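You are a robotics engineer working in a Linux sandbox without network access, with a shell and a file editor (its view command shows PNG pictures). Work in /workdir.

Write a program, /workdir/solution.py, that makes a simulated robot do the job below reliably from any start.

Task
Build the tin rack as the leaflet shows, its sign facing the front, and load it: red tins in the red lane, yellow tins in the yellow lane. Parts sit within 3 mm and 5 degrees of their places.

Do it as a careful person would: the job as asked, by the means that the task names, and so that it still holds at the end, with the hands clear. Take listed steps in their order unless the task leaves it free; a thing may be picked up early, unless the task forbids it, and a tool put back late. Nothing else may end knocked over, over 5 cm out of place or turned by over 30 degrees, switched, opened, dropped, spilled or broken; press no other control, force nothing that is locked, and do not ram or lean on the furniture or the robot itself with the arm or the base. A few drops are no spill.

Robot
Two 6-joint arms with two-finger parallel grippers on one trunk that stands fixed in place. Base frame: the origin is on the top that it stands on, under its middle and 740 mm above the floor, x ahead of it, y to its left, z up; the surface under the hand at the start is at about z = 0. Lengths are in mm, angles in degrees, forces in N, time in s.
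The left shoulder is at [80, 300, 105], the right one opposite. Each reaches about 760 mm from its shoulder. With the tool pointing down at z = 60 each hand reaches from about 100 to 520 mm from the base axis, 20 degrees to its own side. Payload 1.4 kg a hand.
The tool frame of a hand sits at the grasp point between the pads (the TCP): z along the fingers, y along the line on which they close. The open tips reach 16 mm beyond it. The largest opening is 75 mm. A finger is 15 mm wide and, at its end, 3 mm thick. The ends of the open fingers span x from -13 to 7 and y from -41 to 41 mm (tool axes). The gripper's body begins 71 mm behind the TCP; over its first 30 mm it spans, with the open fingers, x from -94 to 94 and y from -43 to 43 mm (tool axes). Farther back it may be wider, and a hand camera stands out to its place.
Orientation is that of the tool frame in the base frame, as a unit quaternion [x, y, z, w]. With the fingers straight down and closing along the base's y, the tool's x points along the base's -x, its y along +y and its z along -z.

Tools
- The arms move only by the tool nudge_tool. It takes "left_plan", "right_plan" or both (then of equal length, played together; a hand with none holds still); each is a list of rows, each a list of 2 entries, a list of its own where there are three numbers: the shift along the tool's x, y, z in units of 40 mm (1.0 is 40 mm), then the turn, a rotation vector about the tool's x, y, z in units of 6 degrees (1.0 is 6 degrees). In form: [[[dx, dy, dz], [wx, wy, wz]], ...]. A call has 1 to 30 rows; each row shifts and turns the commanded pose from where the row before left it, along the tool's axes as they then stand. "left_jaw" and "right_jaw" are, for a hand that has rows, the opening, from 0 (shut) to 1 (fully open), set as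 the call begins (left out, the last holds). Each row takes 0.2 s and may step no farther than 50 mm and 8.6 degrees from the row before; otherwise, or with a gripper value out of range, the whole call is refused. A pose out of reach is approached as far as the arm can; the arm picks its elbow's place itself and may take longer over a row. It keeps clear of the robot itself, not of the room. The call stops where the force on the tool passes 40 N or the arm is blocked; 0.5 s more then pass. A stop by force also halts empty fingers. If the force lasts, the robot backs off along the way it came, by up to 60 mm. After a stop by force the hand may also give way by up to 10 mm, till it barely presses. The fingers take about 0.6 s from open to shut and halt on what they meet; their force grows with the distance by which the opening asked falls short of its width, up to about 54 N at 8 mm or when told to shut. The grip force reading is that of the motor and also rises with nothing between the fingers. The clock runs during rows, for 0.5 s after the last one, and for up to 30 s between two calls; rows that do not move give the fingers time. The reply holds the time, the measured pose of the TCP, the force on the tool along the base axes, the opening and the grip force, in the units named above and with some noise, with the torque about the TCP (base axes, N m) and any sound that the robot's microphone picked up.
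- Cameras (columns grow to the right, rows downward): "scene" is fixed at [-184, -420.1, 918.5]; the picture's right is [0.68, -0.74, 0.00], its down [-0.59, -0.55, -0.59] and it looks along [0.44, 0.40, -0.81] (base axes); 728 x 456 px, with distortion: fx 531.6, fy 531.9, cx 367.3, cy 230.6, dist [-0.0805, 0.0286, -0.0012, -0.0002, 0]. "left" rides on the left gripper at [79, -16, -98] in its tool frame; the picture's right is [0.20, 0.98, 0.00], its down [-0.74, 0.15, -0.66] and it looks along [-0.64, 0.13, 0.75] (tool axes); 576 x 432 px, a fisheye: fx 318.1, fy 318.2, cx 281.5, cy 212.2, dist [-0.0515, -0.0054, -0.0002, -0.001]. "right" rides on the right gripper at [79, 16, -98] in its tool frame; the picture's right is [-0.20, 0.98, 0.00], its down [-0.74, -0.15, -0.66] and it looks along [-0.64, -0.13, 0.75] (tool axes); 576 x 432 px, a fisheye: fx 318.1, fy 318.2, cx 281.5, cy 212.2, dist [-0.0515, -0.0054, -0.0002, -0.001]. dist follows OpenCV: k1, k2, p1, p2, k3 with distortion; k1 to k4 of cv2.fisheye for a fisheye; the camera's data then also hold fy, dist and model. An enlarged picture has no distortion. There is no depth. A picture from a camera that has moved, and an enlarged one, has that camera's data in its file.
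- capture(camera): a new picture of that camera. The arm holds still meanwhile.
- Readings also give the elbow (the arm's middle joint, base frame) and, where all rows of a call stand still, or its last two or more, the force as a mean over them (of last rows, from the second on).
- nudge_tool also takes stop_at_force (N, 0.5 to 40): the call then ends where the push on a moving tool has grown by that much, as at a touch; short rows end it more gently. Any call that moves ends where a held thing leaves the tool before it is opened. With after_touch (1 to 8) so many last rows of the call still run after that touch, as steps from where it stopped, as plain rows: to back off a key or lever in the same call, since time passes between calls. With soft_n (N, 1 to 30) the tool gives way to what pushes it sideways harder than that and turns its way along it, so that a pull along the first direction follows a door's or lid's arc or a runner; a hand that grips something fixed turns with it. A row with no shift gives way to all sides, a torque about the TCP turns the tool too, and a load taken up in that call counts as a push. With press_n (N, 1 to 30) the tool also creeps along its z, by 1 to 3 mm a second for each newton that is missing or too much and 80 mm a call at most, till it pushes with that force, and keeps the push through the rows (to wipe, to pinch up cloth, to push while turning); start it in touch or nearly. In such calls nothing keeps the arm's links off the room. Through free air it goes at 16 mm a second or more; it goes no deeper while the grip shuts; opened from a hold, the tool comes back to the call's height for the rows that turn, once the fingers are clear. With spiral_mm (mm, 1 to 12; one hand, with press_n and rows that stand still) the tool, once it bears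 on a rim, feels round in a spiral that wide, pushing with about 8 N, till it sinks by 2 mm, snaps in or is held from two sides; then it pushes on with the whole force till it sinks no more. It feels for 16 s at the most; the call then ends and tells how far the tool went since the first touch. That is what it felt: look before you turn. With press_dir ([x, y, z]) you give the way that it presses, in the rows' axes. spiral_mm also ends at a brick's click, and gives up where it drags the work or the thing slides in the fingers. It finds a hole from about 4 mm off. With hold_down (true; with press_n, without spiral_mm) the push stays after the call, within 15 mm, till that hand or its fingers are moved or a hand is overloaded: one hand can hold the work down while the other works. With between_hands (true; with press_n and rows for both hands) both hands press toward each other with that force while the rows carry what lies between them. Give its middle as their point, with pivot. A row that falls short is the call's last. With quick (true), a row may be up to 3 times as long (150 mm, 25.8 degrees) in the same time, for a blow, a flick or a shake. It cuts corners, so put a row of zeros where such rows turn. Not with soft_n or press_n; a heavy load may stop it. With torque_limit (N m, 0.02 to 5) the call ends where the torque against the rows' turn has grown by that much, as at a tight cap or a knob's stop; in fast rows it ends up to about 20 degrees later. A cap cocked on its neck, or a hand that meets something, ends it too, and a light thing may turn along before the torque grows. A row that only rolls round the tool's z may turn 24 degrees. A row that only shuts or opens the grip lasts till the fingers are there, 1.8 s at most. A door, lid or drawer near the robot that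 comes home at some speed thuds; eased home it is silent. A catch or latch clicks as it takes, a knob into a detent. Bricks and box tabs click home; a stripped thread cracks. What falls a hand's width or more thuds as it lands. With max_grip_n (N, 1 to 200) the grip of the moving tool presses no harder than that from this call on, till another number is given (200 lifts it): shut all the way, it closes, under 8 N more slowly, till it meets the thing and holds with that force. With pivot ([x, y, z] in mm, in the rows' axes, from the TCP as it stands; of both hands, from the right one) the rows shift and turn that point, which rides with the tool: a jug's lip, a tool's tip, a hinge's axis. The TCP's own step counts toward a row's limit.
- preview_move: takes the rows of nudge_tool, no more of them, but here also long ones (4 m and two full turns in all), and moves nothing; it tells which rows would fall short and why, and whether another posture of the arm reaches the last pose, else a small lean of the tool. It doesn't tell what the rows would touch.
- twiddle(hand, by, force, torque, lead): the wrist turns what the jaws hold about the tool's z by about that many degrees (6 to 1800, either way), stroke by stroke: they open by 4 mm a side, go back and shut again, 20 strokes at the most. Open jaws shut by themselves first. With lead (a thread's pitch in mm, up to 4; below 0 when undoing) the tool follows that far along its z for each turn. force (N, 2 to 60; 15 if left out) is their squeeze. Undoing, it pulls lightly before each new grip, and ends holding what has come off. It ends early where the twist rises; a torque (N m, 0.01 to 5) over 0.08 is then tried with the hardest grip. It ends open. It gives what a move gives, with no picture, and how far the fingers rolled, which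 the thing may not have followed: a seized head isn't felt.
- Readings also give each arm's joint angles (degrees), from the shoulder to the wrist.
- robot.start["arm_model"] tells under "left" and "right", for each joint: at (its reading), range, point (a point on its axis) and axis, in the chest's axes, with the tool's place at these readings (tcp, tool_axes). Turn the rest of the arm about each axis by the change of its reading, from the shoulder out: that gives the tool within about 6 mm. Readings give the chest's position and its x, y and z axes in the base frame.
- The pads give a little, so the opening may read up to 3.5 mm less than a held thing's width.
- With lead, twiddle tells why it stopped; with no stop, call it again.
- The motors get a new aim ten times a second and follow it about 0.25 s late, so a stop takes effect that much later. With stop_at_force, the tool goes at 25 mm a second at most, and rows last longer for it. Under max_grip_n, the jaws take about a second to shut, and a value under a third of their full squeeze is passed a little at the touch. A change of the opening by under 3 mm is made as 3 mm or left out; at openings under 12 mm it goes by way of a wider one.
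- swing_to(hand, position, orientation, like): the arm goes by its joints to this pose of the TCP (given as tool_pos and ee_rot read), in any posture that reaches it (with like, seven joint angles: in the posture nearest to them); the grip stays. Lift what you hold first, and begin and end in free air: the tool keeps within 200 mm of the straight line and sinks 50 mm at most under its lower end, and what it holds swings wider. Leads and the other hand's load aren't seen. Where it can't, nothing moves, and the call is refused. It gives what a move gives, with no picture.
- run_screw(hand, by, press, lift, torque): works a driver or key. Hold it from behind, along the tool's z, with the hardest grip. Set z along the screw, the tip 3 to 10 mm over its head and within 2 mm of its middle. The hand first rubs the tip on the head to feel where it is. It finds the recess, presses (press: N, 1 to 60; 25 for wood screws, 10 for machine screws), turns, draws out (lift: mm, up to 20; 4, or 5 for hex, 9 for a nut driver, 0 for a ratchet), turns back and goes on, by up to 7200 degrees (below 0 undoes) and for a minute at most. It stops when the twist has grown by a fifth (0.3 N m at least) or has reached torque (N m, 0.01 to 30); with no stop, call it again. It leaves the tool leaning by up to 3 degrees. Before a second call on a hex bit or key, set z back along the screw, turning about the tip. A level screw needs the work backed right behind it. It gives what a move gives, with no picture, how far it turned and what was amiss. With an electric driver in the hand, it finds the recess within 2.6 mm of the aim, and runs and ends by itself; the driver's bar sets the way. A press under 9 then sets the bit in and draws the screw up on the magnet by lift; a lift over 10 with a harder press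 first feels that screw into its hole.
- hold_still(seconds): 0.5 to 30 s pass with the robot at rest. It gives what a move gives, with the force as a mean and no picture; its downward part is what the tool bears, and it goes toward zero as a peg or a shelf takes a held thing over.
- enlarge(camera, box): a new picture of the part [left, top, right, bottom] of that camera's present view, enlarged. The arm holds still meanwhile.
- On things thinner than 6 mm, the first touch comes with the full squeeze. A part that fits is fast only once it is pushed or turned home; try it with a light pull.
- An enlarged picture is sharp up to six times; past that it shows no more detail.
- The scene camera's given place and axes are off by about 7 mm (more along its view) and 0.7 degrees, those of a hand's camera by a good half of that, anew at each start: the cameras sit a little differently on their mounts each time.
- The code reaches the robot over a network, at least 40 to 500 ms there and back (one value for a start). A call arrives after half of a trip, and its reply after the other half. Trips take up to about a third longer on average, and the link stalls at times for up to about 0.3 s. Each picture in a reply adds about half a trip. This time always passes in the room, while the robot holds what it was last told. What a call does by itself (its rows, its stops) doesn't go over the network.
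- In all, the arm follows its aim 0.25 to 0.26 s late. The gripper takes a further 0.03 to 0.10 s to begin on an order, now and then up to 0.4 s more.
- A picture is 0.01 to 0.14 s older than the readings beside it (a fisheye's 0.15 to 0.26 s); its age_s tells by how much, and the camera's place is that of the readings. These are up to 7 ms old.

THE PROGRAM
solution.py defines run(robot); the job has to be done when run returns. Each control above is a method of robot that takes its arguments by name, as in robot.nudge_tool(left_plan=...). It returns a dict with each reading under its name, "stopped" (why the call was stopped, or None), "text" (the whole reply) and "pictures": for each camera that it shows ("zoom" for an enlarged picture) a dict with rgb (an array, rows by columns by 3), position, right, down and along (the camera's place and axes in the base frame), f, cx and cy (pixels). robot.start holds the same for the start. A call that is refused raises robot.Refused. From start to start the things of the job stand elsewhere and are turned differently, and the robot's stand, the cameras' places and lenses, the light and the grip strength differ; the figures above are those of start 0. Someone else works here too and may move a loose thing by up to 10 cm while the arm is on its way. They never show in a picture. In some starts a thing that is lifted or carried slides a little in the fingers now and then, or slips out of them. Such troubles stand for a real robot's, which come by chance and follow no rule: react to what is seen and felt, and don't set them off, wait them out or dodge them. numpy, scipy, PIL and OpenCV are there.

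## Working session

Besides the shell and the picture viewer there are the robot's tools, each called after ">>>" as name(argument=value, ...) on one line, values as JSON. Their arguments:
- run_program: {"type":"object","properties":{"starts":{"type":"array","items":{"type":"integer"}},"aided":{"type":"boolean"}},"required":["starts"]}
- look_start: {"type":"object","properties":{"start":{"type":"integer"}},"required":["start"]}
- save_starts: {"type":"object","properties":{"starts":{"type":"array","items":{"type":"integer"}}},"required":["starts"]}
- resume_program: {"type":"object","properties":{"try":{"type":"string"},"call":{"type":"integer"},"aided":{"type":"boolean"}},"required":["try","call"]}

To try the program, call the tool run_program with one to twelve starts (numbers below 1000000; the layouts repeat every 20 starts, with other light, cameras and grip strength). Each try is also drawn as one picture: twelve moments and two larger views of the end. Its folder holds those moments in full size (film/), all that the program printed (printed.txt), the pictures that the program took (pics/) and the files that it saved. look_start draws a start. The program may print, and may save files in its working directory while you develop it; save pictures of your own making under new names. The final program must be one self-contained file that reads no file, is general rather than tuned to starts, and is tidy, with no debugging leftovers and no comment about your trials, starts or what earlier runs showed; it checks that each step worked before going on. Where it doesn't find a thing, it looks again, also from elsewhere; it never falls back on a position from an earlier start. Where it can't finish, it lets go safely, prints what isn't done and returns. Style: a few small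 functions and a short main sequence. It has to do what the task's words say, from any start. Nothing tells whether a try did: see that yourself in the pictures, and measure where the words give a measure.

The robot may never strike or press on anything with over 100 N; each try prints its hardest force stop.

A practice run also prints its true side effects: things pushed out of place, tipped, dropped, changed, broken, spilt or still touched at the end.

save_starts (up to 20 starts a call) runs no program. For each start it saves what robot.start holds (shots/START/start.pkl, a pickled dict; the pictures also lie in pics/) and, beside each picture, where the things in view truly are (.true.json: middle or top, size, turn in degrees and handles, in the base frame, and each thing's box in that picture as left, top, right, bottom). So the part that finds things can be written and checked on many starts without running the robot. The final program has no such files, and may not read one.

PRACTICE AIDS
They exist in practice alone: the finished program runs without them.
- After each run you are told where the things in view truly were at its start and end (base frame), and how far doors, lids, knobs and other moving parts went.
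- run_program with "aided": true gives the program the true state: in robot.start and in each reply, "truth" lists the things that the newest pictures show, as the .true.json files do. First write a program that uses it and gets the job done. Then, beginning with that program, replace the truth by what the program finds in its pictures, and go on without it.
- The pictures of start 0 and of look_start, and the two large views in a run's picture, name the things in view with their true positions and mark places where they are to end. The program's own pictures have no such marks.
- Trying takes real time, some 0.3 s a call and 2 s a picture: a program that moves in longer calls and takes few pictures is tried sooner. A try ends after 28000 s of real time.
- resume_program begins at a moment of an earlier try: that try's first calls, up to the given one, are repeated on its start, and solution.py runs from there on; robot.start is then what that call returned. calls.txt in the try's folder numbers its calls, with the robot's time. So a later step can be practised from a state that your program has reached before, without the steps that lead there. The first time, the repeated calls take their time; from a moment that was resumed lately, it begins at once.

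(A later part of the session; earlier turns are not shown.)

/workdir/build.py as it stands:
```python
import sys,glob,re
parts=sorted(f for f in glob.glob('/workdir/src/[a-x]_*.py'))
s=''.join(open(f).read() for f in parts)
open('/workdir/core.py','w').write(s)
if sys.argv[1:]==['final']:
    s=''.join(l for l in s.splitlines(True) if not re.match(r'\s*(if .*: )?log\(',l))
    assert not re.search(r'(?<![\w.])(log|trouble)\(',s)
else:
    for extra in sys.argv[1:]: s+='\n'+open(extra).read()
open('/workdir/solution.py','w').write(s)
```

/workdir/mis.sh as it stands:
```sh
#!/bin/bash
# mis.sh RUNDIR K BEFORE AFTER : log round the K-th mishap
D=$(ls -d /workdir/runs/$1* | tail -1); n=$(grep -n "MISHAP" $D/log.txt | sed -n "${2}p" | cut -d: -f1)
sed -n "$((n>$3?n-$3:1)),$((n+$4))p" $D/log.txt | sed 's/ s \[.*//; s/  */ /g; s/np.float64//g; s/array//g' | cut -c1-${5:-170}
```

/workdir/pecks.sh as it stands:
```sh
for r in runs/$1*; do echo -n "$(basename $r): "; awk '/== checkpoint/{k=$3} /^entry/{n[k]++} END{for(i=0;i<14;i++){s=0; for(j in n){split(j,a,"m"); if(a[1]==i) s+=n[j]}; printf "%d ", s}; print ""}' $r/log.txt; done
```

>>> run_program(starts=[154,174,161,162,164,165,166,167,168,169,170,172])

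```text
start 154: the program ran to its end; ended at 945 s after 611 calls; force stops 0; side effects: none; picture: runs/054_start154/film.png
truly, at the start (base frame, mm): tin rack base middle [359.0, -20.0, 11.0], turned -87.0 degrees; lane wall middle [332.0, 381.0, 51.0], turned -97.0 degrees; lane wall middle [327.0, 335.0, 51.0], turned -97.0 degrees; lane wall middle [321.0, 289.0, 51.0], turned -97.0 degrees; cross bar middle [316.0, 244.0, 27.0], turned -7.0 degrees; cross bar middle [310.0, 198.0, 27.0], turned -7.0 degrees; lane ramp middle [605.0, -347.0, 16.0], turned 63.0 degrees; lane ramp middle [292.0, -474.0, 25.0], turned 84.0 degrees; tomato paste tin middle [230.0, -244.0, 36.0], turned -76.0 degrees; tomato paste tin middle [317.0, -233.0, 36.0], turned -76.0 degrees; tomato paste tin middle [404.0, -221.0, 36.0], turned -76.0 degrees; chilli paste tin middle [243.0, -344.0, 36.0], turned -76.0 degrees; chilli paste tin middle [330.0, -332.0, 36.0], turned -76.0 degrees; chilli paste tin middle [417.0, -320.0, 36.0], turned -76.0 degrees; rack sign middle [305.0, 152.0, 27.0], turned -7.0 degrees; plywood parts board middle [318.0, 266.0, 15.0], turned -97.0 degrees
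truly, at the end (base frame, mm): tin rack base middle [359.0, -20.0, 11.0], turned -87.0 degrees; lane wall middle [373.0, -100.0, 54.0], turned -87.0 degrees; lane wall middle [368.0, -19.0, 54.0], turned -87.0 degrees; lane wall middle [364.0, 60.0, 54.0], turned -87.0 degrees; cross bar middle [461.0, -15.0, 85.0], turned -87.0 degrees; cross bar middle [276.0, -25.0, 61.0], turned -87.0 degrees; lane ramp middle [363.0, 20.0, 31.0], turned -87.0 degrees; lane ramp middle [367.0, -59.0, 31.0], turned -87.0 degrees; tomato paste tin middle [409.0, 23.0, 70.0], turned 3.0 degrees; tomato paste tin middle [356.0, 21.0, 65.0], turned 3.0 degrees; tomato paste tin middle [303.0, 17.0, 59.0], turned 3.0 degrees; chilli paste tin middle [413.0, -57.0, 71.0], turned 3.0 degrees; chilli paste tin middle [360.0, -58.0, 65.0], turned 3.0 degrees; chilli paste tin middle [308.0, -62.0, 59.0], turned 3.0 degrees; rack sign middle [247.0, -26.0, 29.0], turned -87.0 degrees; plywood parts board middle [319.0, 267.0, 15.0], turned -97.0 degrees
  step 1 call 154 stopped in row 6 (right hand): the held thing left the tool; the commanded pose is now the measured one
done, real 2009

start 174: the program ran to its end; ended at 1137 s after 628 calls; force stops 0; side effects: none; picture: runs/054_start174/film.png
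truly, at the start (base frame, mm): tin rack base middle [359.0, -20.0, 11.0], turned -87.0 degrees; lane wall middle [332.0, 381.0, 51.0], turned -97.0 degrees; lane wall middle [327.0, 335.0, 51.0], turned -97.0 degrees; lane wall middle [321.0, 289.0, 51.0], turned -97.0 degrees; cross bar middle [316.0, 244.0, 27.0], turned -7.0 degrees; cross bar middle [310.0, 198.0, 27.0], turned -7.0 degrees; lane ramp middle [605.0, -347.0, 16.0], turned 63.0 degrees; lane ramp middle [292.0, -474.0, 25.0], turned 84.0 degrees; tomato paste tin middle [230.0, -244.0, 36.0], turned -76.0 degrees; tomato paste tin middle [317.0, -233.0, 36.0], turned -76.0 degrees; tomato paste tin middle [404.0, -221.0, 36.0], turned -76.0 degrees; chilli paste tin middle [243.0, -344.0, 36.0], turned -76.0 degrees; chilli paste tin middle [330.0, -332.0, 36.0], turned -76.0 degrees; chilli paste tin middle [417.0, -320.0, 36.0], turned -76.0 degrees; rack sign middle [305.0, 152.0, 27.0], turned -7.0 degrees; plywood parts board middle [318.0, 266.0, 15.0], turned -97.0 degrees
truly, at the end (base frame, mm): tin rack base middle [359.0, -20.0, 11.0], turned -87.0 degrees; lane wall middle [373.0, -100.0, 54.0], turned -87.0 degrees; lane wall middle [368.0, -20.0, 54.0], turned -87.0 degrees; lane wall middle [364.0, 60.0, 54.0], turned -87.0 degrees; cross bar middle [460.0, -15.0, 85.0], turned -87.0 degrees; cross bar middle [276.0, -25.0, 61.0], turned -87.0 degrees; lane ramp middle [363.0, 20.0, 31.0], turned -87.0 degrees; lane ramp middle [368.0, -60.0, 31.0], turned -87.0 degrees; tomato paste tin middle [408.0, 23.0, 70.0], turned 3.0 degrees; tomato paste tin middle [356.0, 20.0, 65.0], turned 3.0 degrees; tomato paste tin middle [303.0, 17.0, 59.0], turned 3.0 degrees; chilli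 paste tin middle [413.0, -57.0, 70.0], turned 3.0 degrees; chilli paste tin middle [360.0, -60.0, 65.0], turned 3.0 degrees; chilli paste tin middle [308.0, -62.0, 59.0], turned 3.0 degrees; rack sign middle [247.0, -27.0, 29.0], turned -87.0 degrees; plywood parts board middle [318.0, 266.0, 15.0], turned -97.0 degrees
done, real 2218

start 161: the program ran to its end; ended at 862 s after 591 calls; force stops 0; side effects: none; picture: runs/054_start161/film.png
truly, at the start (base frame, mm): tin rack base middle [353.0, 121.0, 11.0], turned -81.0 degrees; lane wall middle [332.0, 523.0, 51.0], turned -96.0 degrees; lane wall middle [327.0, 477.0, 51.0], turned -96.0 degrees; lane wall middle [322.0, 432.0, 51.0], turned -96.0 degrees; cross bar middle [318.0, 386.0, 27.0], turned -6.0 degrees; cross bar middle [313.0, 340.0, 27.0], turned -6.0 degrees; lane ramp middle [341.0, -285.0, 25.0], turned -89.0 degrees; lane ramp middle [331.0, -379.0, 24.0], turned 126.0 degrees; tomato paste tin middle [251.0, -104.0, 36.0], turned -90.0 degrees; tomato paste tin middle [339.0, -104.0, 36.0], turned -90.0 degrees; tomato paste tin middle [427.0, -103.0, 36.0], turned -90.0 degrees; chilli paste tin middle [252.0, -204.0, 36.0], turned -90.0 degrees; chilli paste tin middle [340.0, -204.0, 36.0], turned -90.0 degrees; chilli paste tin middle [428.0, -203.0, 36.0], turned -91.0 degrees; rack sign middle [308.0, 294.0, 27.0], turned -6.0 degrees; tin board middle [340.0, -217.0, 9.0], turned -89.0 degrees
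truly, at the end (base frame, mm): tin rack base middle [353.0, 121.0, 11.0], turned -81.0 degrees; lane wall middle [375.0, 42.0, 54.0], turned -81.0 degrees; lane wall middle [363.0, 121.0, 54.0], turned -81.0 degrees; lane wall middle [350.0, 200.0, 54.0], turned -81.0 degrees; cross bar middle [454.0, 135.0, 85.0], turned -81.0 degrees; cross bar middle [271.0, 106.0, 62.0], turned -81.0 degrees; lane ramp middle [353.0, 162.0, 31.0], turned -81.0 degrees; lane ramp middle [366.0, 83.0, 31.0], turned -81.0 degrees; tomato paste tin middle [398.0, 167.0, 70.0], turned 9.0 degrees; tomato paste tin middle [346.0, 159.0, 65.0], turned 9.0 degrees; tomato paste tin middle [294.0, 150.0, 59.0], turned 9.0 degrees; chilli paste tin middle [411.0, 87.0, 70.0], turned 9.0 degrees; chilli paste tin middle [359.0, 79.0, 65.0], turned 9.0 degrees; chilli paste tin middle [307.0, 72.0, 59.0], turned 9.0 degrees; rack sign middle [243.0, 104.0, 29.0], turned -81.0 degrees; tin board middle [340.0, -217.0, 9.0], turned -89.0 degrees
  step 7 call 342 the sign is not where it was
done, real 1879

start 162: the program ran to its end; ended at 944 s after 551 calls; force stops 0; side effects: none; picture: runs/054_start162/film.png
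truly, at the start (base frame, mm): tin rack base middle [304.0, 98.0, 11.0], turned -103.0 degrees; lane wall middle [350.0, 523.0, 51.0], turned -90.0 degrees; lane wall middle [349.0, 477.0, 51.0], turned -90.0 degrees; lane wall middle [349.0, 431.0, 51.0], turned -90.0 degrees; cross bar middle [349.0, 385.0, 27.0], turned 0.0 degrees; cross bar middle [348.0, 339.0, 27.0], turned 0.0 degrees; lane ramp middle [342.0, -280.0, 25.0], turned -92.0 degrees; lane ramp middle [356.0, -366.0, 25.0], turned -92.0 degrees; tomato paste tin middle [260.0, -97.0, 36.0], turned -96.0 degrees; tomato paste tin middle [348.0, -99.0, 36.0], turned -96.0 degrees; tomato paste tin middle [436.0, -102.0, 36.0], turned -96.0 degrees; chilli paste tin middle [257.0, -196.0, 36.0], turned -96.0 degrees; chilli paste tin middle [345.0, -199.0, 36.0], turned -96.0 degrees; chilli paste tin middle [433.0, -202.0, 36.0], turned -96.0 degrees; rack sign middle [348.0, 293.0, 27.0], turned 0.0 degrees; tin board middle [344.0, -212.0, 9.0], turned -92.0 degrees
truly, at the end (base frame, mm): tin rack base middle [304.0, 98.0, 11.0], turned -103.0 degrees; lane wall middle [297.0, 17.0, 54.0], turned -103.0 degrees; lane wall middle [314.0, 95.0, 54.0], turned -102.0 degrees; lane wall middle [331.0, 173.0, 54.0], turned -103.0 degrees; cross bar middle [404.0, 75.0, 85.0], turned 78.0 degrees; cross bar middle [224.0, 115.0, 61.0], turned -102.0 degrees; lane ramp middle [320.0, 135.0, 31.0], turned -103.0 degrees; lane ramp middle [302.0, 57.0, 31.0], turned -103.0 degrees; tomato paste tin middle [364.0, 127.0, 70.0], turned -12.0 degrees; tomato paste tin middle [313.0, 137.0, 65.0], turned -12.0 degrees; tomato paste tin middle [261.0, 146.0, 59.0], turned -12.0 degrees; chilli paste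 tin middle [347.0, 49.0, 70.0], turned -12.0 degrees; chilli paste tin middle [295.0, 59.0, 65.0], turned -12.0 degrees; chilli paste tin middle [244.0, 72.0, 59.0], turned -12.0 degrees; rack sign middle [196.0, 122.0, 29.0], turned -103.0 degrees; tin board middle [344.0, -212.0, 9.0], turned -92.0 degrees
done, real 1973

start 164: the program ran to its end; ended at 777 s after 534 calls; force stops 0; side effects: none; picture: runs/054_start164/film.png
truly, at the start (base frame, mm): tin rack base middle [323.0, 27.0, 11.0], turned -91.0 degrees; lane wall middle [282.0, 420.0, 51.0], turned -86.0 degrees; lane wall middle [285.0, 374.0, 51.0], turned -86.0 degrees; lane wall middle [288.0, 328.0, 51.0], turned -86.0 degrees; cross bar middle [291.0, 282.0, 27.0], turned 4.0 degrees; cross bar middle [294.0, 236.0, 27.0], turned 4.0 degrees; lane ramp middle [310.0, -344.0, 25.0], turned -96.0 degrees; lane ramp middle [263.0, -445.0, 23.0], turned 128.0 degrees; tomato paste tin middle [241.0, -155.0, 36.0], turned -95.0 degrees; tomato paste tin middle [329.0, -164.0, 36.0], turned -95.0 degrees; tomato paste tin middle [416.0, -173.0, 36.0], turned -95.0 degrees; chilli paste tin middle [231.0, -254.0, 36.0], turned -95.0 degrees; chilli paste tin middle [319.0, -263.0, 36.0], turned -95.0 degrees; chilli paste tin middle [406.0, -272.0, 36.0], turned -96.0 degrees; rack sign middle [297.0, 190.0, 27.0], turned 4.0 degrees; tin board middle [317.0, -276.0, 9.0], turned -96.0 degrees
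truly, at the end (base frame, mm): tin rack base middle [323.0, 27.0, 11.0], turned -91.0 degrees; lane wall middle [331.0, -52.0, 54.0], turned -91.0 degrees; lane wall middle [332.0, 28.0, 54.0], turned -91.0 degrees; lane wall middle [333.0, 108.0, 54.0], turned -91.0 degrees; cross bar middle [424.0, 27.0, 85.0], turned -91.0 degrees; cross bar middle [240.0, 28.0, 61.0], turned -91.0 degrees; lane ramp middle [330.0, 67.0, 31.0], turned -91.0 degrees; lane ramp middle [328.0, -13.0, 31.0], turned -91.0 degrees; tomato paste tin middle [375.0, 68.0, 70.0], turned -1.0 degrees; tomato paste tin middle [322.0, 68.0, 65.0], turned -1.0 degrees; tomato paste tin middle [270.0, 68.0, 59.0], turned -1.0 degrees; chilli paste tin middle [374.0, -11.0, 70.0], turned -1.0 degrees; chilli paste tin middle [321.0, -12.0, 65.0], turned -1.0 degrees; chilli paste tin middle [269.0, -11.0, 59.0], turned -1.0 degrees; rack sign middle [211.0, 28.0, 29.0], turned -91.0 degrees; tin board middle [317.0, -276.0, 9.0], turned -96.0 degrees
done, real 1828

start 165: the program ran to its end; ended at 1028 s after 568 calls; force stops 0; side effects: none; picture: runs/054_start165/film.png
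truly, at the start (base frame, mm): tin rack base middle [307.0, 81.0, 11.0], turned -84.0 degrees; lane wall middle [345.0, 475.0, 51.0], turned -90.0 degrees; lane wall middle [345.0, 429.0, 51.0], turned -90.0 degrees; lane wall middle [345.0, 383.0, 51.0], turned -90.0 degrees; cross bar middle [345.0, 337.0, 27.0], turned 0.0 degrees; cross bar middle [345.0, 291.0, 27.0], turned 0.0 degrees; lane ramp middle [291.0, -429.0, 16.0], turned 90.0 degrees; lane ramp middle [484.0, -329.0, 25.0], turned 115.0 degrees; tomato paste tin middle [257.0, -107.0, 36.0], turned -103.0 degrees; tomato paste tin middle [345.0, -107.0, 36.0], turned -103.0 degrees; tomato paste tin middle [433.0, -107.0, 36.0], turned -103.0 degrees; chilli paste tin middle [257.0, -207.0, 36.0], turned -103.0 degrees; chilli paste tin middle [345.0, -207.0, 36.0], turned -103.0 degrees; chilli paste tin middle [433.0, -207.0, 36.0], turned -103.0 degrees; rack sign middle [345.0, 245.0, 27.0], turned 0.0 degrees; plywood parts board middle [345.0, 360.0, 15.0], turned -90.0 degrees
truly, at the end (base frame, mm): tin rack base middle [307.0, 81.0, 11.0], turned -84.0 degrees; lane wall middle [324.0, 2.0, 54.0], turned -84.0 degrees; lane wall middle [316.0, 82.0, 54.0], turned -84.0 degrees; lane wall middle [307.0, 162.0, 54.0], turned -84.0 degrees; cross bar middle [408.0, 92.0, 85.0], turned -84.0 degrees; cross bar middle [224.0, 72.0, 61.0], turned -84.0 degrees; lane ramp middle [309.0, 121.0, 31.0], turned -84.0 degrees; lane ramp middle [317.0, 42.0, 31.0], turned -84.0 degrees; tomato paste tin middle [354.0, 128.0, 70.0], turned 6.0 degrees; tomato paste tin middle [302.0, 121.0, 65.0], turned 6.0 degrees; tomato paste tin middle [249.0, 116.0, 59.0], turned 6.0 degrees; chilli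 paste tin middle [362.0, 49.0, 70.0], turned 6.0 degrees; chilli paste tin middle [310.0, 42.0, 65.0], turned 6.0 degrees; chilli paste tin middle [257.0, 37.0, 59.0], turned 6.0 degrees; rack sign middle [195.0, 69.0, 29.0], turned -84.0 degrees; plywood parts board middle [345.0, 360.0, 15.0], turned -90.0 degrees
  step 7 call 324 the sign in the hand can't be made out
done, real 2047

start 166: the program ran to its end; ended at 826 s after 499 calls; force stops 0; side effects: none; picture: runs/054_start166/film.png
truly, at the start (base frame, mm): tin rack base middle [270.0, 90.0, 11.0], turned -97.0 degrees; lane wall middle [295.0, 475.0, 51.0], turned -90.0 degrees; lane wall middle [295.0, 429.0, 51.0], turned -90.0 degrees; lane wall middle [295.0, 383.0, 51.0], turned -90.0 degrees; cross bar middle [295.0, 337.0, 27.0], turned 0.0 degrees; cross bar middle [295.0, 291.0, 27.0], turned 0.0 degrees; lane ramp middle [280.0, -305.0, 25.0], turned -88.0 degrees; lane ramp middle [384.0, -416.0, 22.0], turned -41.0 degrees; tomato paste tin middle [187.0, -127.0, 36.0], turned -101.0 degrees; tomato paste tin middle [275.0, -124.0, 36.0], turned -101.0 degrees; tomato paste tin middle [363.0, -122.0, 36.0], turned -101.0 degrees; chilli paste tin middle [190.0, -227.0, 36.0], turned -101.0 degrees; chilli paste tin middle [278.0, -224.0, 36.0], turned -101.0 degrees; chilli paste tin middle [366.0, -222.0, 36.0], turned -102.0 degrees; rack sign middle [295.0, 245.0, 27.0], turned 0.0 degrees; plywood parts board middle [295.0, 360.0, 15.0], turned -90.0 degrees
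truly, at the end (base frame, mm): tin rack base middle [270.0, 90.0, 11.0], turned -97.0 degrees; lane wall middle [269.0, 9.0, 54.0], turned -97.0 degrees; lane wall middle [279.0, 89.0, 54.0], turned -97.0 degrees; lane wall middle [290.0, 168.0, 54.0], turned -97.0 degrees; cross bar middle [371.0, 77.0, 85.0], turned -97.0 degrees; cross bar middle [188.0, 101.0, 61.0], turned -97.0 degrees; lane ramp middle [282.0, 128.0, 31.0], turned -97.0 degrees; lane ramp middle [271.0, 49.0, 31.0], turned -98.0 degrees; tomato paste tin middle [327.0, 124.0, 70.0], turned -7.0 degrees; tomato paste tin middle [274.0, 131.0, 65.0], turned -7.0 degrees; tomato paste tin middle [222.0, 136.0, 59.0], turned -7.0 degrees; chilli paste tin middle [316.0, 45.0, 70.0], turned -8.0 degrees; chilli paste tin middle [264.0, 52.0, 65.0], turned -7.0 degrees; chilli paste tin middle [212.0, 58.0, 59.0], turned -7.0 degrees; rack sign middle [160.0, 104.0, 29.0], turned -97.0 degrees; plywood parts board middle [295.0, 360.0, 15.0], turned -90.0 degrees
done, real 1755

start 167: the program ran to its end; ended at 1050 s after 615 calls; force stops 0; side effects: none; picture: runs/054_start167/film.png
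truly, at the start (base frame, mm): tin rack base middle [339.0, 28.0, 11.0], turned 104.0 degrees; lane wall middle [307.0, 433.0, 51.0], turned -91.0 degrees; lane wall middle [307.0, 387.0, 51.0], turned -91.0 degrees; lane wall middle [306.0, 341.0, 51.0], turned -91.0 degrees; cross bar middle [305.0, 295.0, 27.0], turned -1.0 degrees; cross bar middle [304.0, 249.0, 27.0], turned -1.0 degrees; lane ramp middle [381.0, -493.0, 16.0], turned 59.0 degrees; lane ramp middle [348.0, -356.0, 25.0], turned 97.0 degrees; tomato paste tin middle [257.0, -157.0, 36.0], turned -89.0 degrees; tomato paste tin middle [345.0, -157.0, 36.0], turned -90.0 degrees; tomato paste tin middle [433.0, -157.0, 36.0], turned -90.0 degrees; chilli paste tin middle [257.0, -257.0, 36.0], turned -89.0 degrees; chilli paste tin middle [345.0, -257.0, 36.0], turned -89.0 degrees; chilli paste tin middle [433.0, -257.0, 36.0], turned -90.0 degrees; rack sign middle [303.0, 203.0, 27.0], turned -1.0 degrees; tin board middle [345.0, -270.0, 9.0], turned -90.0 degrees
truly, at the end (base frame, mm): tin rack base middle [302.0, 47.0, 11.0], turned -90.0 degrees; lane wall middle [311.0, -34.0, 54.0], turned -90.0 degrees; lane wall middle [311.0, 47.0, 54.0], turned -90.0 degrees; lane wall middle [312.0, 127.0, 54.0], turned -90.0 degrees; cross bar middle [404.0, 46.0, 85.0], turned -90.0 degrees; cross bar middle [219.0, 47.0, 61.0], turned -90.0 degrees; lane ramp middle [308.0, 7.0, 31.0], turned -90.0 degrees; lane ramp middle [309.0, 87.0, 31.0], turned -90.0 degrees; tomato paste tin middle [354.0, 88.0, 70.0], turned 0.0 degrees; tomato paste tin middle [301.0, 85.0, 65.0], turned 0.0 degrees; tomato paste tin middle [249.0, 87.0, 59.0], turned 0.0 degrees; chilli paste tin middle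 [354.0, 9.0, 71.0], turned 0.0 degrees; chilli paste tin middle [301.0, 8.0, 65.0], turned 0.0 degrees; chilli paste tin middle [248.0, 9.0, 59.0], turned 0.0 degrees; rack sign middle [190.0, 47.0, 29.0], turned -90.0 degrees; tin board middle [345.0, -270.0, 9.0], turned -90.0 degrees
  step 0 call 72 stopped in row 5 (left hand): the held thing left the tool; the commanded pose is now the measured one
done, real 2269

start 168: the program ran to its end; ended at 1045 s after 569 calls; force stops 0; side effects: none; picture: runs/054_start168/film.png
truly, at the start (base frame, mm): tin rack base middle [284.0, 118.0, 11.0], turned -84.0 degrees; lane wall middle [292.0, 523.0, 51.0], turned -88.0 degrees; lane wall middle [293.0, 477.0, 51.0], turned -88.0 degrees; lane wall middle [295.0, 431.0, 51.0], turned -88.0 degrees; cross bar middle [296.0, 385.0, 27.0], turned 2.0 degrees; cross bar middle [298.0, 339.0, 27.0], turned 2.0 degrees; lane ramp middle [551.0, -302.0, 16.0], turned 11.0 degrees; lane ramp middle [267.0, -355.0, 22.0], turned 47.0 degrees; tomato paste tin middle [188.0, -63.0, 36.0], turned -84.0 degrees; tomato paste tin middle [276.0, -60.0, 36.0], turned -85.0 degrees; tomato paste tin middle [364.0, -56.0, 36.0], turned -85.0 degrees; chilli paste tin middle [192.0, -163.0, 36.0], turned -84.0 degrees; chilli paste tin middle [280.0, -160.0, 36.0], turned -84.0 degrees; chilli paste tin middle [368.0, -156.0, 36.0], turned -85.0 degrees; rack sign middle [299.0, 293.0, 27.0], turned 2.0 degrees; plywood parts board middle [296.0, 408.0, 15.0], turned -88.0 degrees
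truly, at the end (base frame, mm): tin rack base middle [284.0, 118.0, 11.0], turned -84.0 degrees; lane wall middle [301.0, 39.0, 54.0], turned -84.0 degrees; lane wall middle [293.0, 119.0, 54.0], turned -84.0 degrees; lane wall middle [285.0, 198.0, 54.0], turned -84.0 degrees; cross bar middle [385.0, 128.0, 85.0], turned -84.0 degrees; cross bar middle [201.0, 109.0, 61.0], turned -84.0 degrees; lane ramp middle [294.0, 79.0, 31.0], turned -84.0 degrees; lane ramp middle [286.0, 159.0, 31.0], turned -84.0 degrees; tomato paste tin middle [331.0, 164.0, 70.0], turned 6.0 degrees; tomato paste tin middle [279.0, 158.0, 65.0], turned 6.0 degrees; tomato paste tin middle [227.0, 151.0, 59.0], turned 6.0 degrees; chilli paste tin middle [340.0, 84.0, 70.0], turned 6.0 degrees; chilli paste tin middle [287.0, 80.0, 65.0], turned 6.0 degrees; chilli paste tin middle [235.0, 74.0, 59.0], turned 6.0 degrees; rack sign middle [172.0, 107.0, 29.0], turned -84.0 degrees; plywood parts board middle [296.0, 408.0, 15.0], turned -88.0 degrees
done, real 2118

start 169: the program ran to its end; ended at 1024 s after 596 calls; force stops 0; side effects: none; picture: runs/054_start169/film.png
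truly, at the start (base frame, mm): tin rack base middle [338.0, 67.0, 11.0], turned -95.0 degrees; lane wall middle [340.0, 483.0, 51.0], turned -91.0 degrees; lane wall middle [339.0, 437.0, 51.0], turned -91.0 degrees; lane wall middle [339.0, 391.0, 51.0], turned -91.0 degrees; cross bar middle [338.0, 345.0, 27.0], turned -1.0 degrees; cross bar middle [337.0, 299.0, 27.0], turned -1.0 degrees; lane ramp middle [356.0, -312.0, 25.0], turned 88.0 degrees; lane ramp middle [538.0, -351.0, 21.0], turned 84.0 degrees; tomato paste tin middle [241.0, -102.0, 36.0], turned -103.0 degrees; tomato paste tin middle [329.0, -102.0, 36.0], turned -103.0 degrees; tomato paste tin middle [417.0, -103.0, 36.0], turned -103.0 degrees; chilli paste tin middle [241.0, -202.0, 36.0], turned -103.0 degrees; chilli paste tin middle [329.0, -202.0, 36.0], turned -103.0 degrees; chilli paste tin middle [417.0, -203.0, 36.0], turned -104.0 degrees; rack sign middle [337.0, 253.0, 27.0], turned -1.0 degrees; plywood parts board middle [338.0, 368.0, 15.0], turned -91.0 degrees
truly, at the end (base frame, mm): tin rack base middle [338.0, 67.0, 11.0], turned -95.0 degrees; lane wall middle [340.0, -14.0, 54.0], turned -95.0 degrees; lane wall middle [347.0, 66.0, 54.0], turned -95.0 degrees; lane wall middle [354.0, 146.0, 54.0], turned -95.0 degrees; cross bar middle [439.0, 58.0, 85.0], turned -95.0 degrees; cross bar middle [255.0, 74.0, 61.0], turned -95.0 degrees; lane ramp middle [348.0, 106.0, 31.0], turned -95.0 degrees; lane ramp middle [341.0, 26.0, 31.0], turned -95.0 degrees; tomato paste tin middle [393.0, 104.0, 70.0], turned -5.0 degrees; tomato paste tin middle [341.0, 107.0, 65.0], turned -5.0 degrees; tomato paste tin middle [288.0, 112.0, 59.0], turned -5.0 degrees;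 chilli paste tin middle [386.0, 25.0, 70.0], turned -5.0 degrees; chilli paste tin middle [334.0, 28.0, 65.0], turned -5.0 degrees; chilli paste tin middle [281.0, 33.0, 59.0], turned -5.0 degrees; rack sign middle [227.0, 76.0, 29.0], turned -95.0 degrees; plywood parts board middle [338.0, 369.0, 15.0], turned -91.0 degrees
done, real 2021

start 170: the program ran to its end; ended at 803 s after 530 calls; force stops 0; side effects: none; picture: runs/054_start170/film.png
truly, at the start (base frame, mm): tin rack base middle [323.0, 0.0, 11.0], turned -83.0 degrees; lane wall middle [342.0, 420.0, 51.0], turned -89.0 degrees; lane wall middle [343.0, 374.0, 51.0], turned -89.0 degrees; lane wall middle [344.0, 328.0, 51.0], turned -89.0 degrees; cross bar middle [344.0, 282.0, 27.0], turned 1.0 degrees; cross bar middle [345.0, 236.0, 27.0], turned 1.0 degrees; lane ramp middle [314.0, -375.0, 25.0], turned -95.0 degrees; lane ramp middle [346.0, -490.0, 22.0], turned 172.0 degrees; tomato paste tin middle [241.0, -187.0, 36.0], turned -100.0 degrees; tomato paste tin middle [329.0, -194.0, 36.0], turned -100.0 degrees; tomato paste tin middle [416.0, -201.0, 36.0], turned -100.0 degrees; chilli paste tin middle [233.0, -287.0, 36.0], turned -100.0 degrees; chilli paste tin middle [321.0, -294.0, 36.0], turned -100.0 degrees; chilli paste tin middle [408.0, -301.0, 36.0], turned -101.0 degrees; rack sign middle [346.0, 190.0, 27.0], turned 1.0 degrees; plywood parts board middle [344.0, 305.0, 15.0], turned -89.0 degrees
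truly, at the end (base frame, mm): tin rack base middle [323.0, 0.0, 11.0], turned -83.0 degrees; lane wall middle [343.0, -78.0, 54.0], turned -83.0 degrees; lane wall middle [332.0, 2.0, 54.0], turned -83.0 degrees; lane wall middle [322.0, 81.0, 54.0], turned -83.0 degrees; cross bar middle [424.0, 13.0, 85.0], turned -83.0 degrees; cross bar middle [241.0, -10.0, 61.0], turned -83.0 degrees; lane ramp middle [325.0, 41.0, 31.0], turned -83.0 degrees; lane ramp middle [334.0, -38.0, 31.0], turned -83.0 degrees; tomato paste tin middle [369.0, 48.0, 70.0], turned 7.0 degrees; tomato paste tin middle [317.0, 41.0, 65.0], turned 7.0 degrees; tomato paste tin middle [265.0, 33.0, 59.0], turned 7.0 degrees; chilli paste tin middle [379.0, -31.0, 71.0], turned 7.0 degrees; chilli paste tin middle [327.0, -38.0, 65.0], turned 7.0 degrees; chilli paste tin middle [275.0, -45.0, 59.0], turned 7.0 degrees; rack sign middle [212.0, -14.0, 29.0], turned -83.0 degrees; plywood parts board middle [344.0, 305.0, 15.0], turned -89.0 degrees
done, real 1782

start 172: the program ran to its end; ended at 877 s after 558 calls; force stops 0; side effects: none; picture: runs/054_start172/film.png
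truly, at the start (base frame, mm): tin rack base middle [295.0, 117.0, 11.0], turned -94.0 degrees; lane wall middle [275.0, 528.0, 51.0], turned -84.0 degrees; lane wall middle [280.0, 482.0, 51.0], turned -84.0 degrees; lane wall middle [285.0, 436.0, 51.0], turned -84.0 degrees; cross bar middle [290.0, 390.0, 27.0], turned 6.0 degrees; cross bar middle [295.0, 345.0, 27.0], turned 6.0 degrees; lane ramp middle [540.0, -306.0, 16.0], turned 107.0 degrees; lane ramp middle [270.0, -385.0, 16.0], turned 70.0 degrees; tomato paste tin middle [189.0, -49.0, 36.0], turned -91.0 degrees; tomato paste tin middle [277.0, -51.0, 36.0], turned -91.0 degrees; tomato paste tin middle [365.0, -54.0, 36.0], turned -92.0 degrees; chilli paste tin middle [187.0, -149.0, 36.0], turned -91.0 degrees; chilli paste tin middle [275.0, -151.0, 36.0], turned -91.0 degrees; chilli paste tin middle [363.0, -154.0, 36.0], turned -92.0 degrees; rack sign middle [300.0, 299.0, 27.0], turned 6.0 degrees; plywood parts board middle [287.0, 413.0, 15.0], turned -84.0 degrees
truly, at the end (base frame, mm): tin rack base middle [295.0, 117.0, 11.0], turned -94.0 degrees; lane wall middle [299.0, 36.0, 54.0], turned -94.0 degrees; lane wall middle [304.0, 116.0, 54.0], turned -94.0 degrees; lane wall middle [310.0, 196.0, 54.0], turned -94.0 degrees; cross bar middle [397.0, 110.0, 85.0], turned -94.0 degrees; cross bar middle [212.0, 122.0, 61.0], turned -94.0 degrees; lane ramp middle [304.0, 156.0, 31.0], turned -94.0 degrees; lane ramp middle [299.0, 76.0, 31.0], turned -94.0 degrees; tomato paste tin middle [350.0, 153.0, 70.0], turned -4.0 degrees; tomato paste tin middle [297.0, 155.0, 65.0], turned -4.0 degrees; tomato paste tin middle [244.0, 159.0, 59.0], turned -4.0 degrees; chilli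 paste tin middle [344.0, 75.0, 70.0], turned -4.0 degrees; chilli paste tin middle [292.0, 78.0, 65.0], turned -4.0 degrees; chilli paste tin middle [239.0, 81.0, 59.0], turned -4.0 degrees; rack sign middle [184.0, 124.0, 29.0], turned -94.0 degrees; plywood parts board middle [287.0, 414.0, 15.0], turned -84.0 degrees
  step 7 call 316 the sign is not where it was
done, real 1976
```

```bash
cd /workdir; cp -r src src_v11; python3 build.py final; cp solution.py final_v11.py; python3 build.py devrun.py; bash pecks.sh 054; ./mis.sh 054_start161 1 9 8; echo; ./mis.sh 054_start172 1 9 8; echo; ./mis.sh 054_start165 1 22 6
```

```text
054_start154: 1 1 1 1 1 1 1 1 1 1 1 1 1 1 
054_start161: 1 1 1 1 1 3 1 1 1 1 1 1 1 1 
054_start162: 1 1 1 1 1 2 1 1 1 1 1 1 1 1 
054_start164: 1 1 1 1 1 3 1 1 1 1 1 1 1 1 
054_start165: 1 1 1 1 1 1 1 2 1 1 1 1 1 1 
054_start166: 1 1 1 1 1 1 1 1 1 1 1 1 1 1 
054_start167: 1 1 1 1 1 2 1 1 1 1 1 1 1 1 
054_start168: 1 1 1 1 1 1 1 2 1 1 1 1 1 1 
054_start169: 1 1 1 1 1 4 1 1 1 1 1 1 1 1 
054_start170: 2 1 1 1 1 1 1 1 1 1 1 1 1 1 
054_start172: 1 1 1 1 1 1 1 1 1 1 1 1 1 1 
054_start174: 2 1 1 1 1 2 1 1 1 1 1 1 1 1 
== checkpoint 7 call 337 real 1104 {'nudg': 577, 'prev': 48, 'capt': 204, 'enla': 104}
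home? True [-180. 93.01 -2.76 0.14 0.07 75.49] 283.2 -2.9
grip sign 0.62 [-16. 0. 31.] [ 0. 0. -1.] [0. 1. 0.] [ 0. -111.85 11.5 0. 0. 0. ] left
watch 4.08 [ 6.02 -5.84 117.79 54.34 62.11 -3.3 ]
#339 482s l 13 {'left_jaw': 0.3} p [293.2 296.2 103. ] f [0. 0. 1.] q [ 1 -2 112 67 90 -4] g 25.3 
 o176 l sign 0.93/0.44/125 d [-2.07 1.22 0.18 0.17 0.07 0.05]
#341 484s l 5 p [293.9 296.8 64. ] f [ 0. -0. 1.] q [ 1 -1 119 58 90 -3] g 25.3 
 o177 l sign 0.79/0.17/127 d [-1.85 0.01 0.36 -0.09 0.2 -0.15]
 o177 l sign 0.79/0.17/127 d [-1.85 0.01 0.36 -0.09 0.2 -0.15]
MISHAP the sign is not where it was
== checkpoint 7m1 call 342 real 1120 {'nudg': 582, 'prev': 50, 'capt': 209, 'enla': 104}
#344 488s r 11 p [ 342. -308.2 169.8] f [-3. -0. -2.] q [-1 12 81 86 90 -1] g 74.9 
#346 490s l 6 {'left_jaw': 1.0} p [266. 308.4 181.2] f [ 0. -0. -1.] q [-12 -12 102 82 81 12] g 74.9 
 o178 l sign 0.92/0.59/116 d [ 0.83 0.2 0.35 -0.02 0.01 -0.08]
home? True [-179.98 94.3 -2.13 0.25 0.07 75.28] 283.7 -2.4
grip sign 0.71 [-16. 0. 31.] [ 0. 0. -1.] [0. 1. 0.] [ 0. -111.85 11.5 0. 0. 0. ] left
watch 5.56 [ 49.63 -46.21 114.94 62. 11.96 -40.78]
#349 496s r 11 {'right_jaw': 1.0} p [ 133.4 -115.2 255.4] f [ 1. -1. 2.] q [ 50 -46 115 62 78 41] g 74.9 

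home? True [-186.08 105.17 -2.6 0.16 0.05 100.76] 320.7 -2.8
grip sign 0.62 [-16. 0. 31.] [ 0. 0. -1.] [0. 1. 0.] [ 0. -111.85 11.5 0. 0. 0. ] left
watch 5.74 [ 51.5 -55.19 139.91 39.77 15.32 -66.99]
#311 501s r 23 {'right_jaw': 1.0} p [130.6 -80.4 197.2] f [0. 0. 2.] q [ 51 -55 140 40 74 66] g 75.0 
#313 505s l 16 {'left_jaw': 0.3} p [285.8 296.5 104.3] f [-2. -0. 0.] q [ -2 0 110 71 88 6] g 25.2 
 o171 l sign 0.89/0.67/112 d [-2.63 -1.03 -0.7 0.04 0.22 -0.2 ]
#315 507s l 5 p [284.2 295.4 63.4] f [-0. 0. 1.] q [ -1 1 118 62 88 7] g 25.2 
 o172 l sign 0.72/0.30/111 d [ 3.4 -1.48 1.09 -0.02 -0.49 -0.33]
 o172 l sign 0.72/0.30/111 d [ 3.4 -1.48 1.09 -0.02 -0.49 -0.33]
MISHAP the sign is not where it was
== checkpoint 7m1 call 316 real 1208 {'nudg': 544, 'prev': 89, 'capt': 233, 'enla': 98}
#318 512s r 12 p [ 349.2 -292.2 170.7] f [-3. 1. -2.] q [ 1 12 81 85 88 -3] g 75.0 
#320 514s l 5 {'left_jaw': 1.0} p [247.2 296.8 174.8] f [ 0. 0. -1.] q [ 2 -16 106 81 89 -10] g 75.0 
 o173 l sign 0.90/0.53/87 d [2.87 0.57 0.38 0.05 0.04 0.01]
home? True [-186.99 104.09 -2.13 0.24 -0. 100.34] 320.6 -2.5
grip sign 0.67 [-16. 0. 31.] [ 0. 0. -1.] [0. 1. 0.] [ 0. -111.85 11.5 0. 0. 0. ] left
watch 6.64 [ 25.51 -49.91 124.25 60.12 41.04 -48.18]
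#323 520s r 11 {'right_jaw': 1.0} p [ 133.6 -117.8 252.5] f [ 1. -1. 2.] q [ 25 -50 124 61 48 48] g 75.0 

 o163 l sign 0.96/0.83/126 d [-1.52 0.58 0.11 0.12 0.1 -0.14]
#311 553s l 5 p [329. 245.9 65.1] f [ 1. -0. 0.] q [ 9 13 105 64 88 8] g 25.2 
 o164 l sign 0.99/0.86/117 d [-0.48 -0.23 -0.96 0.19 0.1 -0.06]
#313 556s l 3 p [327.7 245.3 41.1] f [-0. -0. 1.] q [ 9 14 108 59 88 8] g 25.2 
#314 557s l 3 {'left_jaw': 0.0} p [327.6 245.7 41.3] f [-2. 1. -0.] q [ 9 14 108 59 88 8] g 2.1 
#315 559s l 3 p [328.4 246.3 61.6] f [-0. 1. -1.] q [ 9 13 105 64 88 7] g 2.1 
rise [ 0.64 0.63 20.29]
#316 560s l 4 p [328.6 246.8 88.4] f [ 0. 0. -2.] q [ 9 12 100 70 88 7] g 2.1 
#318 565s l 13 p [185.2 86.4 137.9] f [-1. 2. -1.] q [58 6 96 80 88 4] g 2.1 
 o165 r base 0.89/0.79/241 d [-0.36 0.5 0.08 -0.08 0.05 -0.07]
 o166 l base 0.82/0.72/260 d [-0.31 0.86 0.48 -0.03 -0.05 0.11]
 o167 r sign 0.81/0.55/113 d [-1.54 -0.17 -0.94 -0.03 -0.16 -0.39]
 o168 l sign 0.91/0.28/68 d [ 0.99 -0.5 0.65 -0.42 0.09 -0.03]
#322 570s l 6 p [200. 85.3 83.9] f [ 1. -0. 0.] q [ 59 3 110 64 86 -26] g 2.1 
 o169 r base 0.93/0.83/234 d [-0.14 -0.03 -0.07 -0.02 -0.01 0.02]
 o170 l base 0.95/0.46/149 d [ 1.5 -1.37 0.52 -0.08 -0.14 -0.21]
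 o171 r sign 0.88/0.12/107 d [ 0.57 0.08 -0.87 -0.74 -0.04 0.21]
 o172 l sign 0.93/0.27/68 d [ 1.04 -0.34 0.65 -0.45 0.26 0.1 ]
 o173 r sign 0.82/0.33/106 d [-2.54 -0.79 0.8 -0.3 -1.17 -0.4 ]
 o174 l sign 0.79/0.28/68 d [ 3.6 -0.37 2.08 0.03 -0.26 -0.18]
doubt (2.5, 0, 1.5, 0, 5, 0) right 0.64 against 0.67 False
 o174 l sign 0.93/0.28/68 d [ 1.05 -0.33 0.67 -0.45 0.26 0.12]
MISHAP the sign in the hand can't be made out
== checkpoint 7m1 call 324 real 1210 {'nudg': 602, 'prev': 76, 'capt': 237, 'enla': 109}
#325 575s l 4 p [200.4 85.7 111.9] f [ 1. 1. -1.] q [ 59 2 104 70 86 -26] g 2.1 
home? True [ 4.37 5.1 69. 0.56 -4.75 0.19] 6.8 74.8
watch 8.08 [ 26.85 -27.83 104.73 73.51 24.24 25.91]
#327 579s l 6 p [187. 84.1 135.6] f [-1. 1. -1.] q [57 6 96 79 88 4] g 2.1 
 o175 r base 0.89/0.79/279 d [ 0.24 0.09 -0.32 -0.02 -0.03 -0.02]
```

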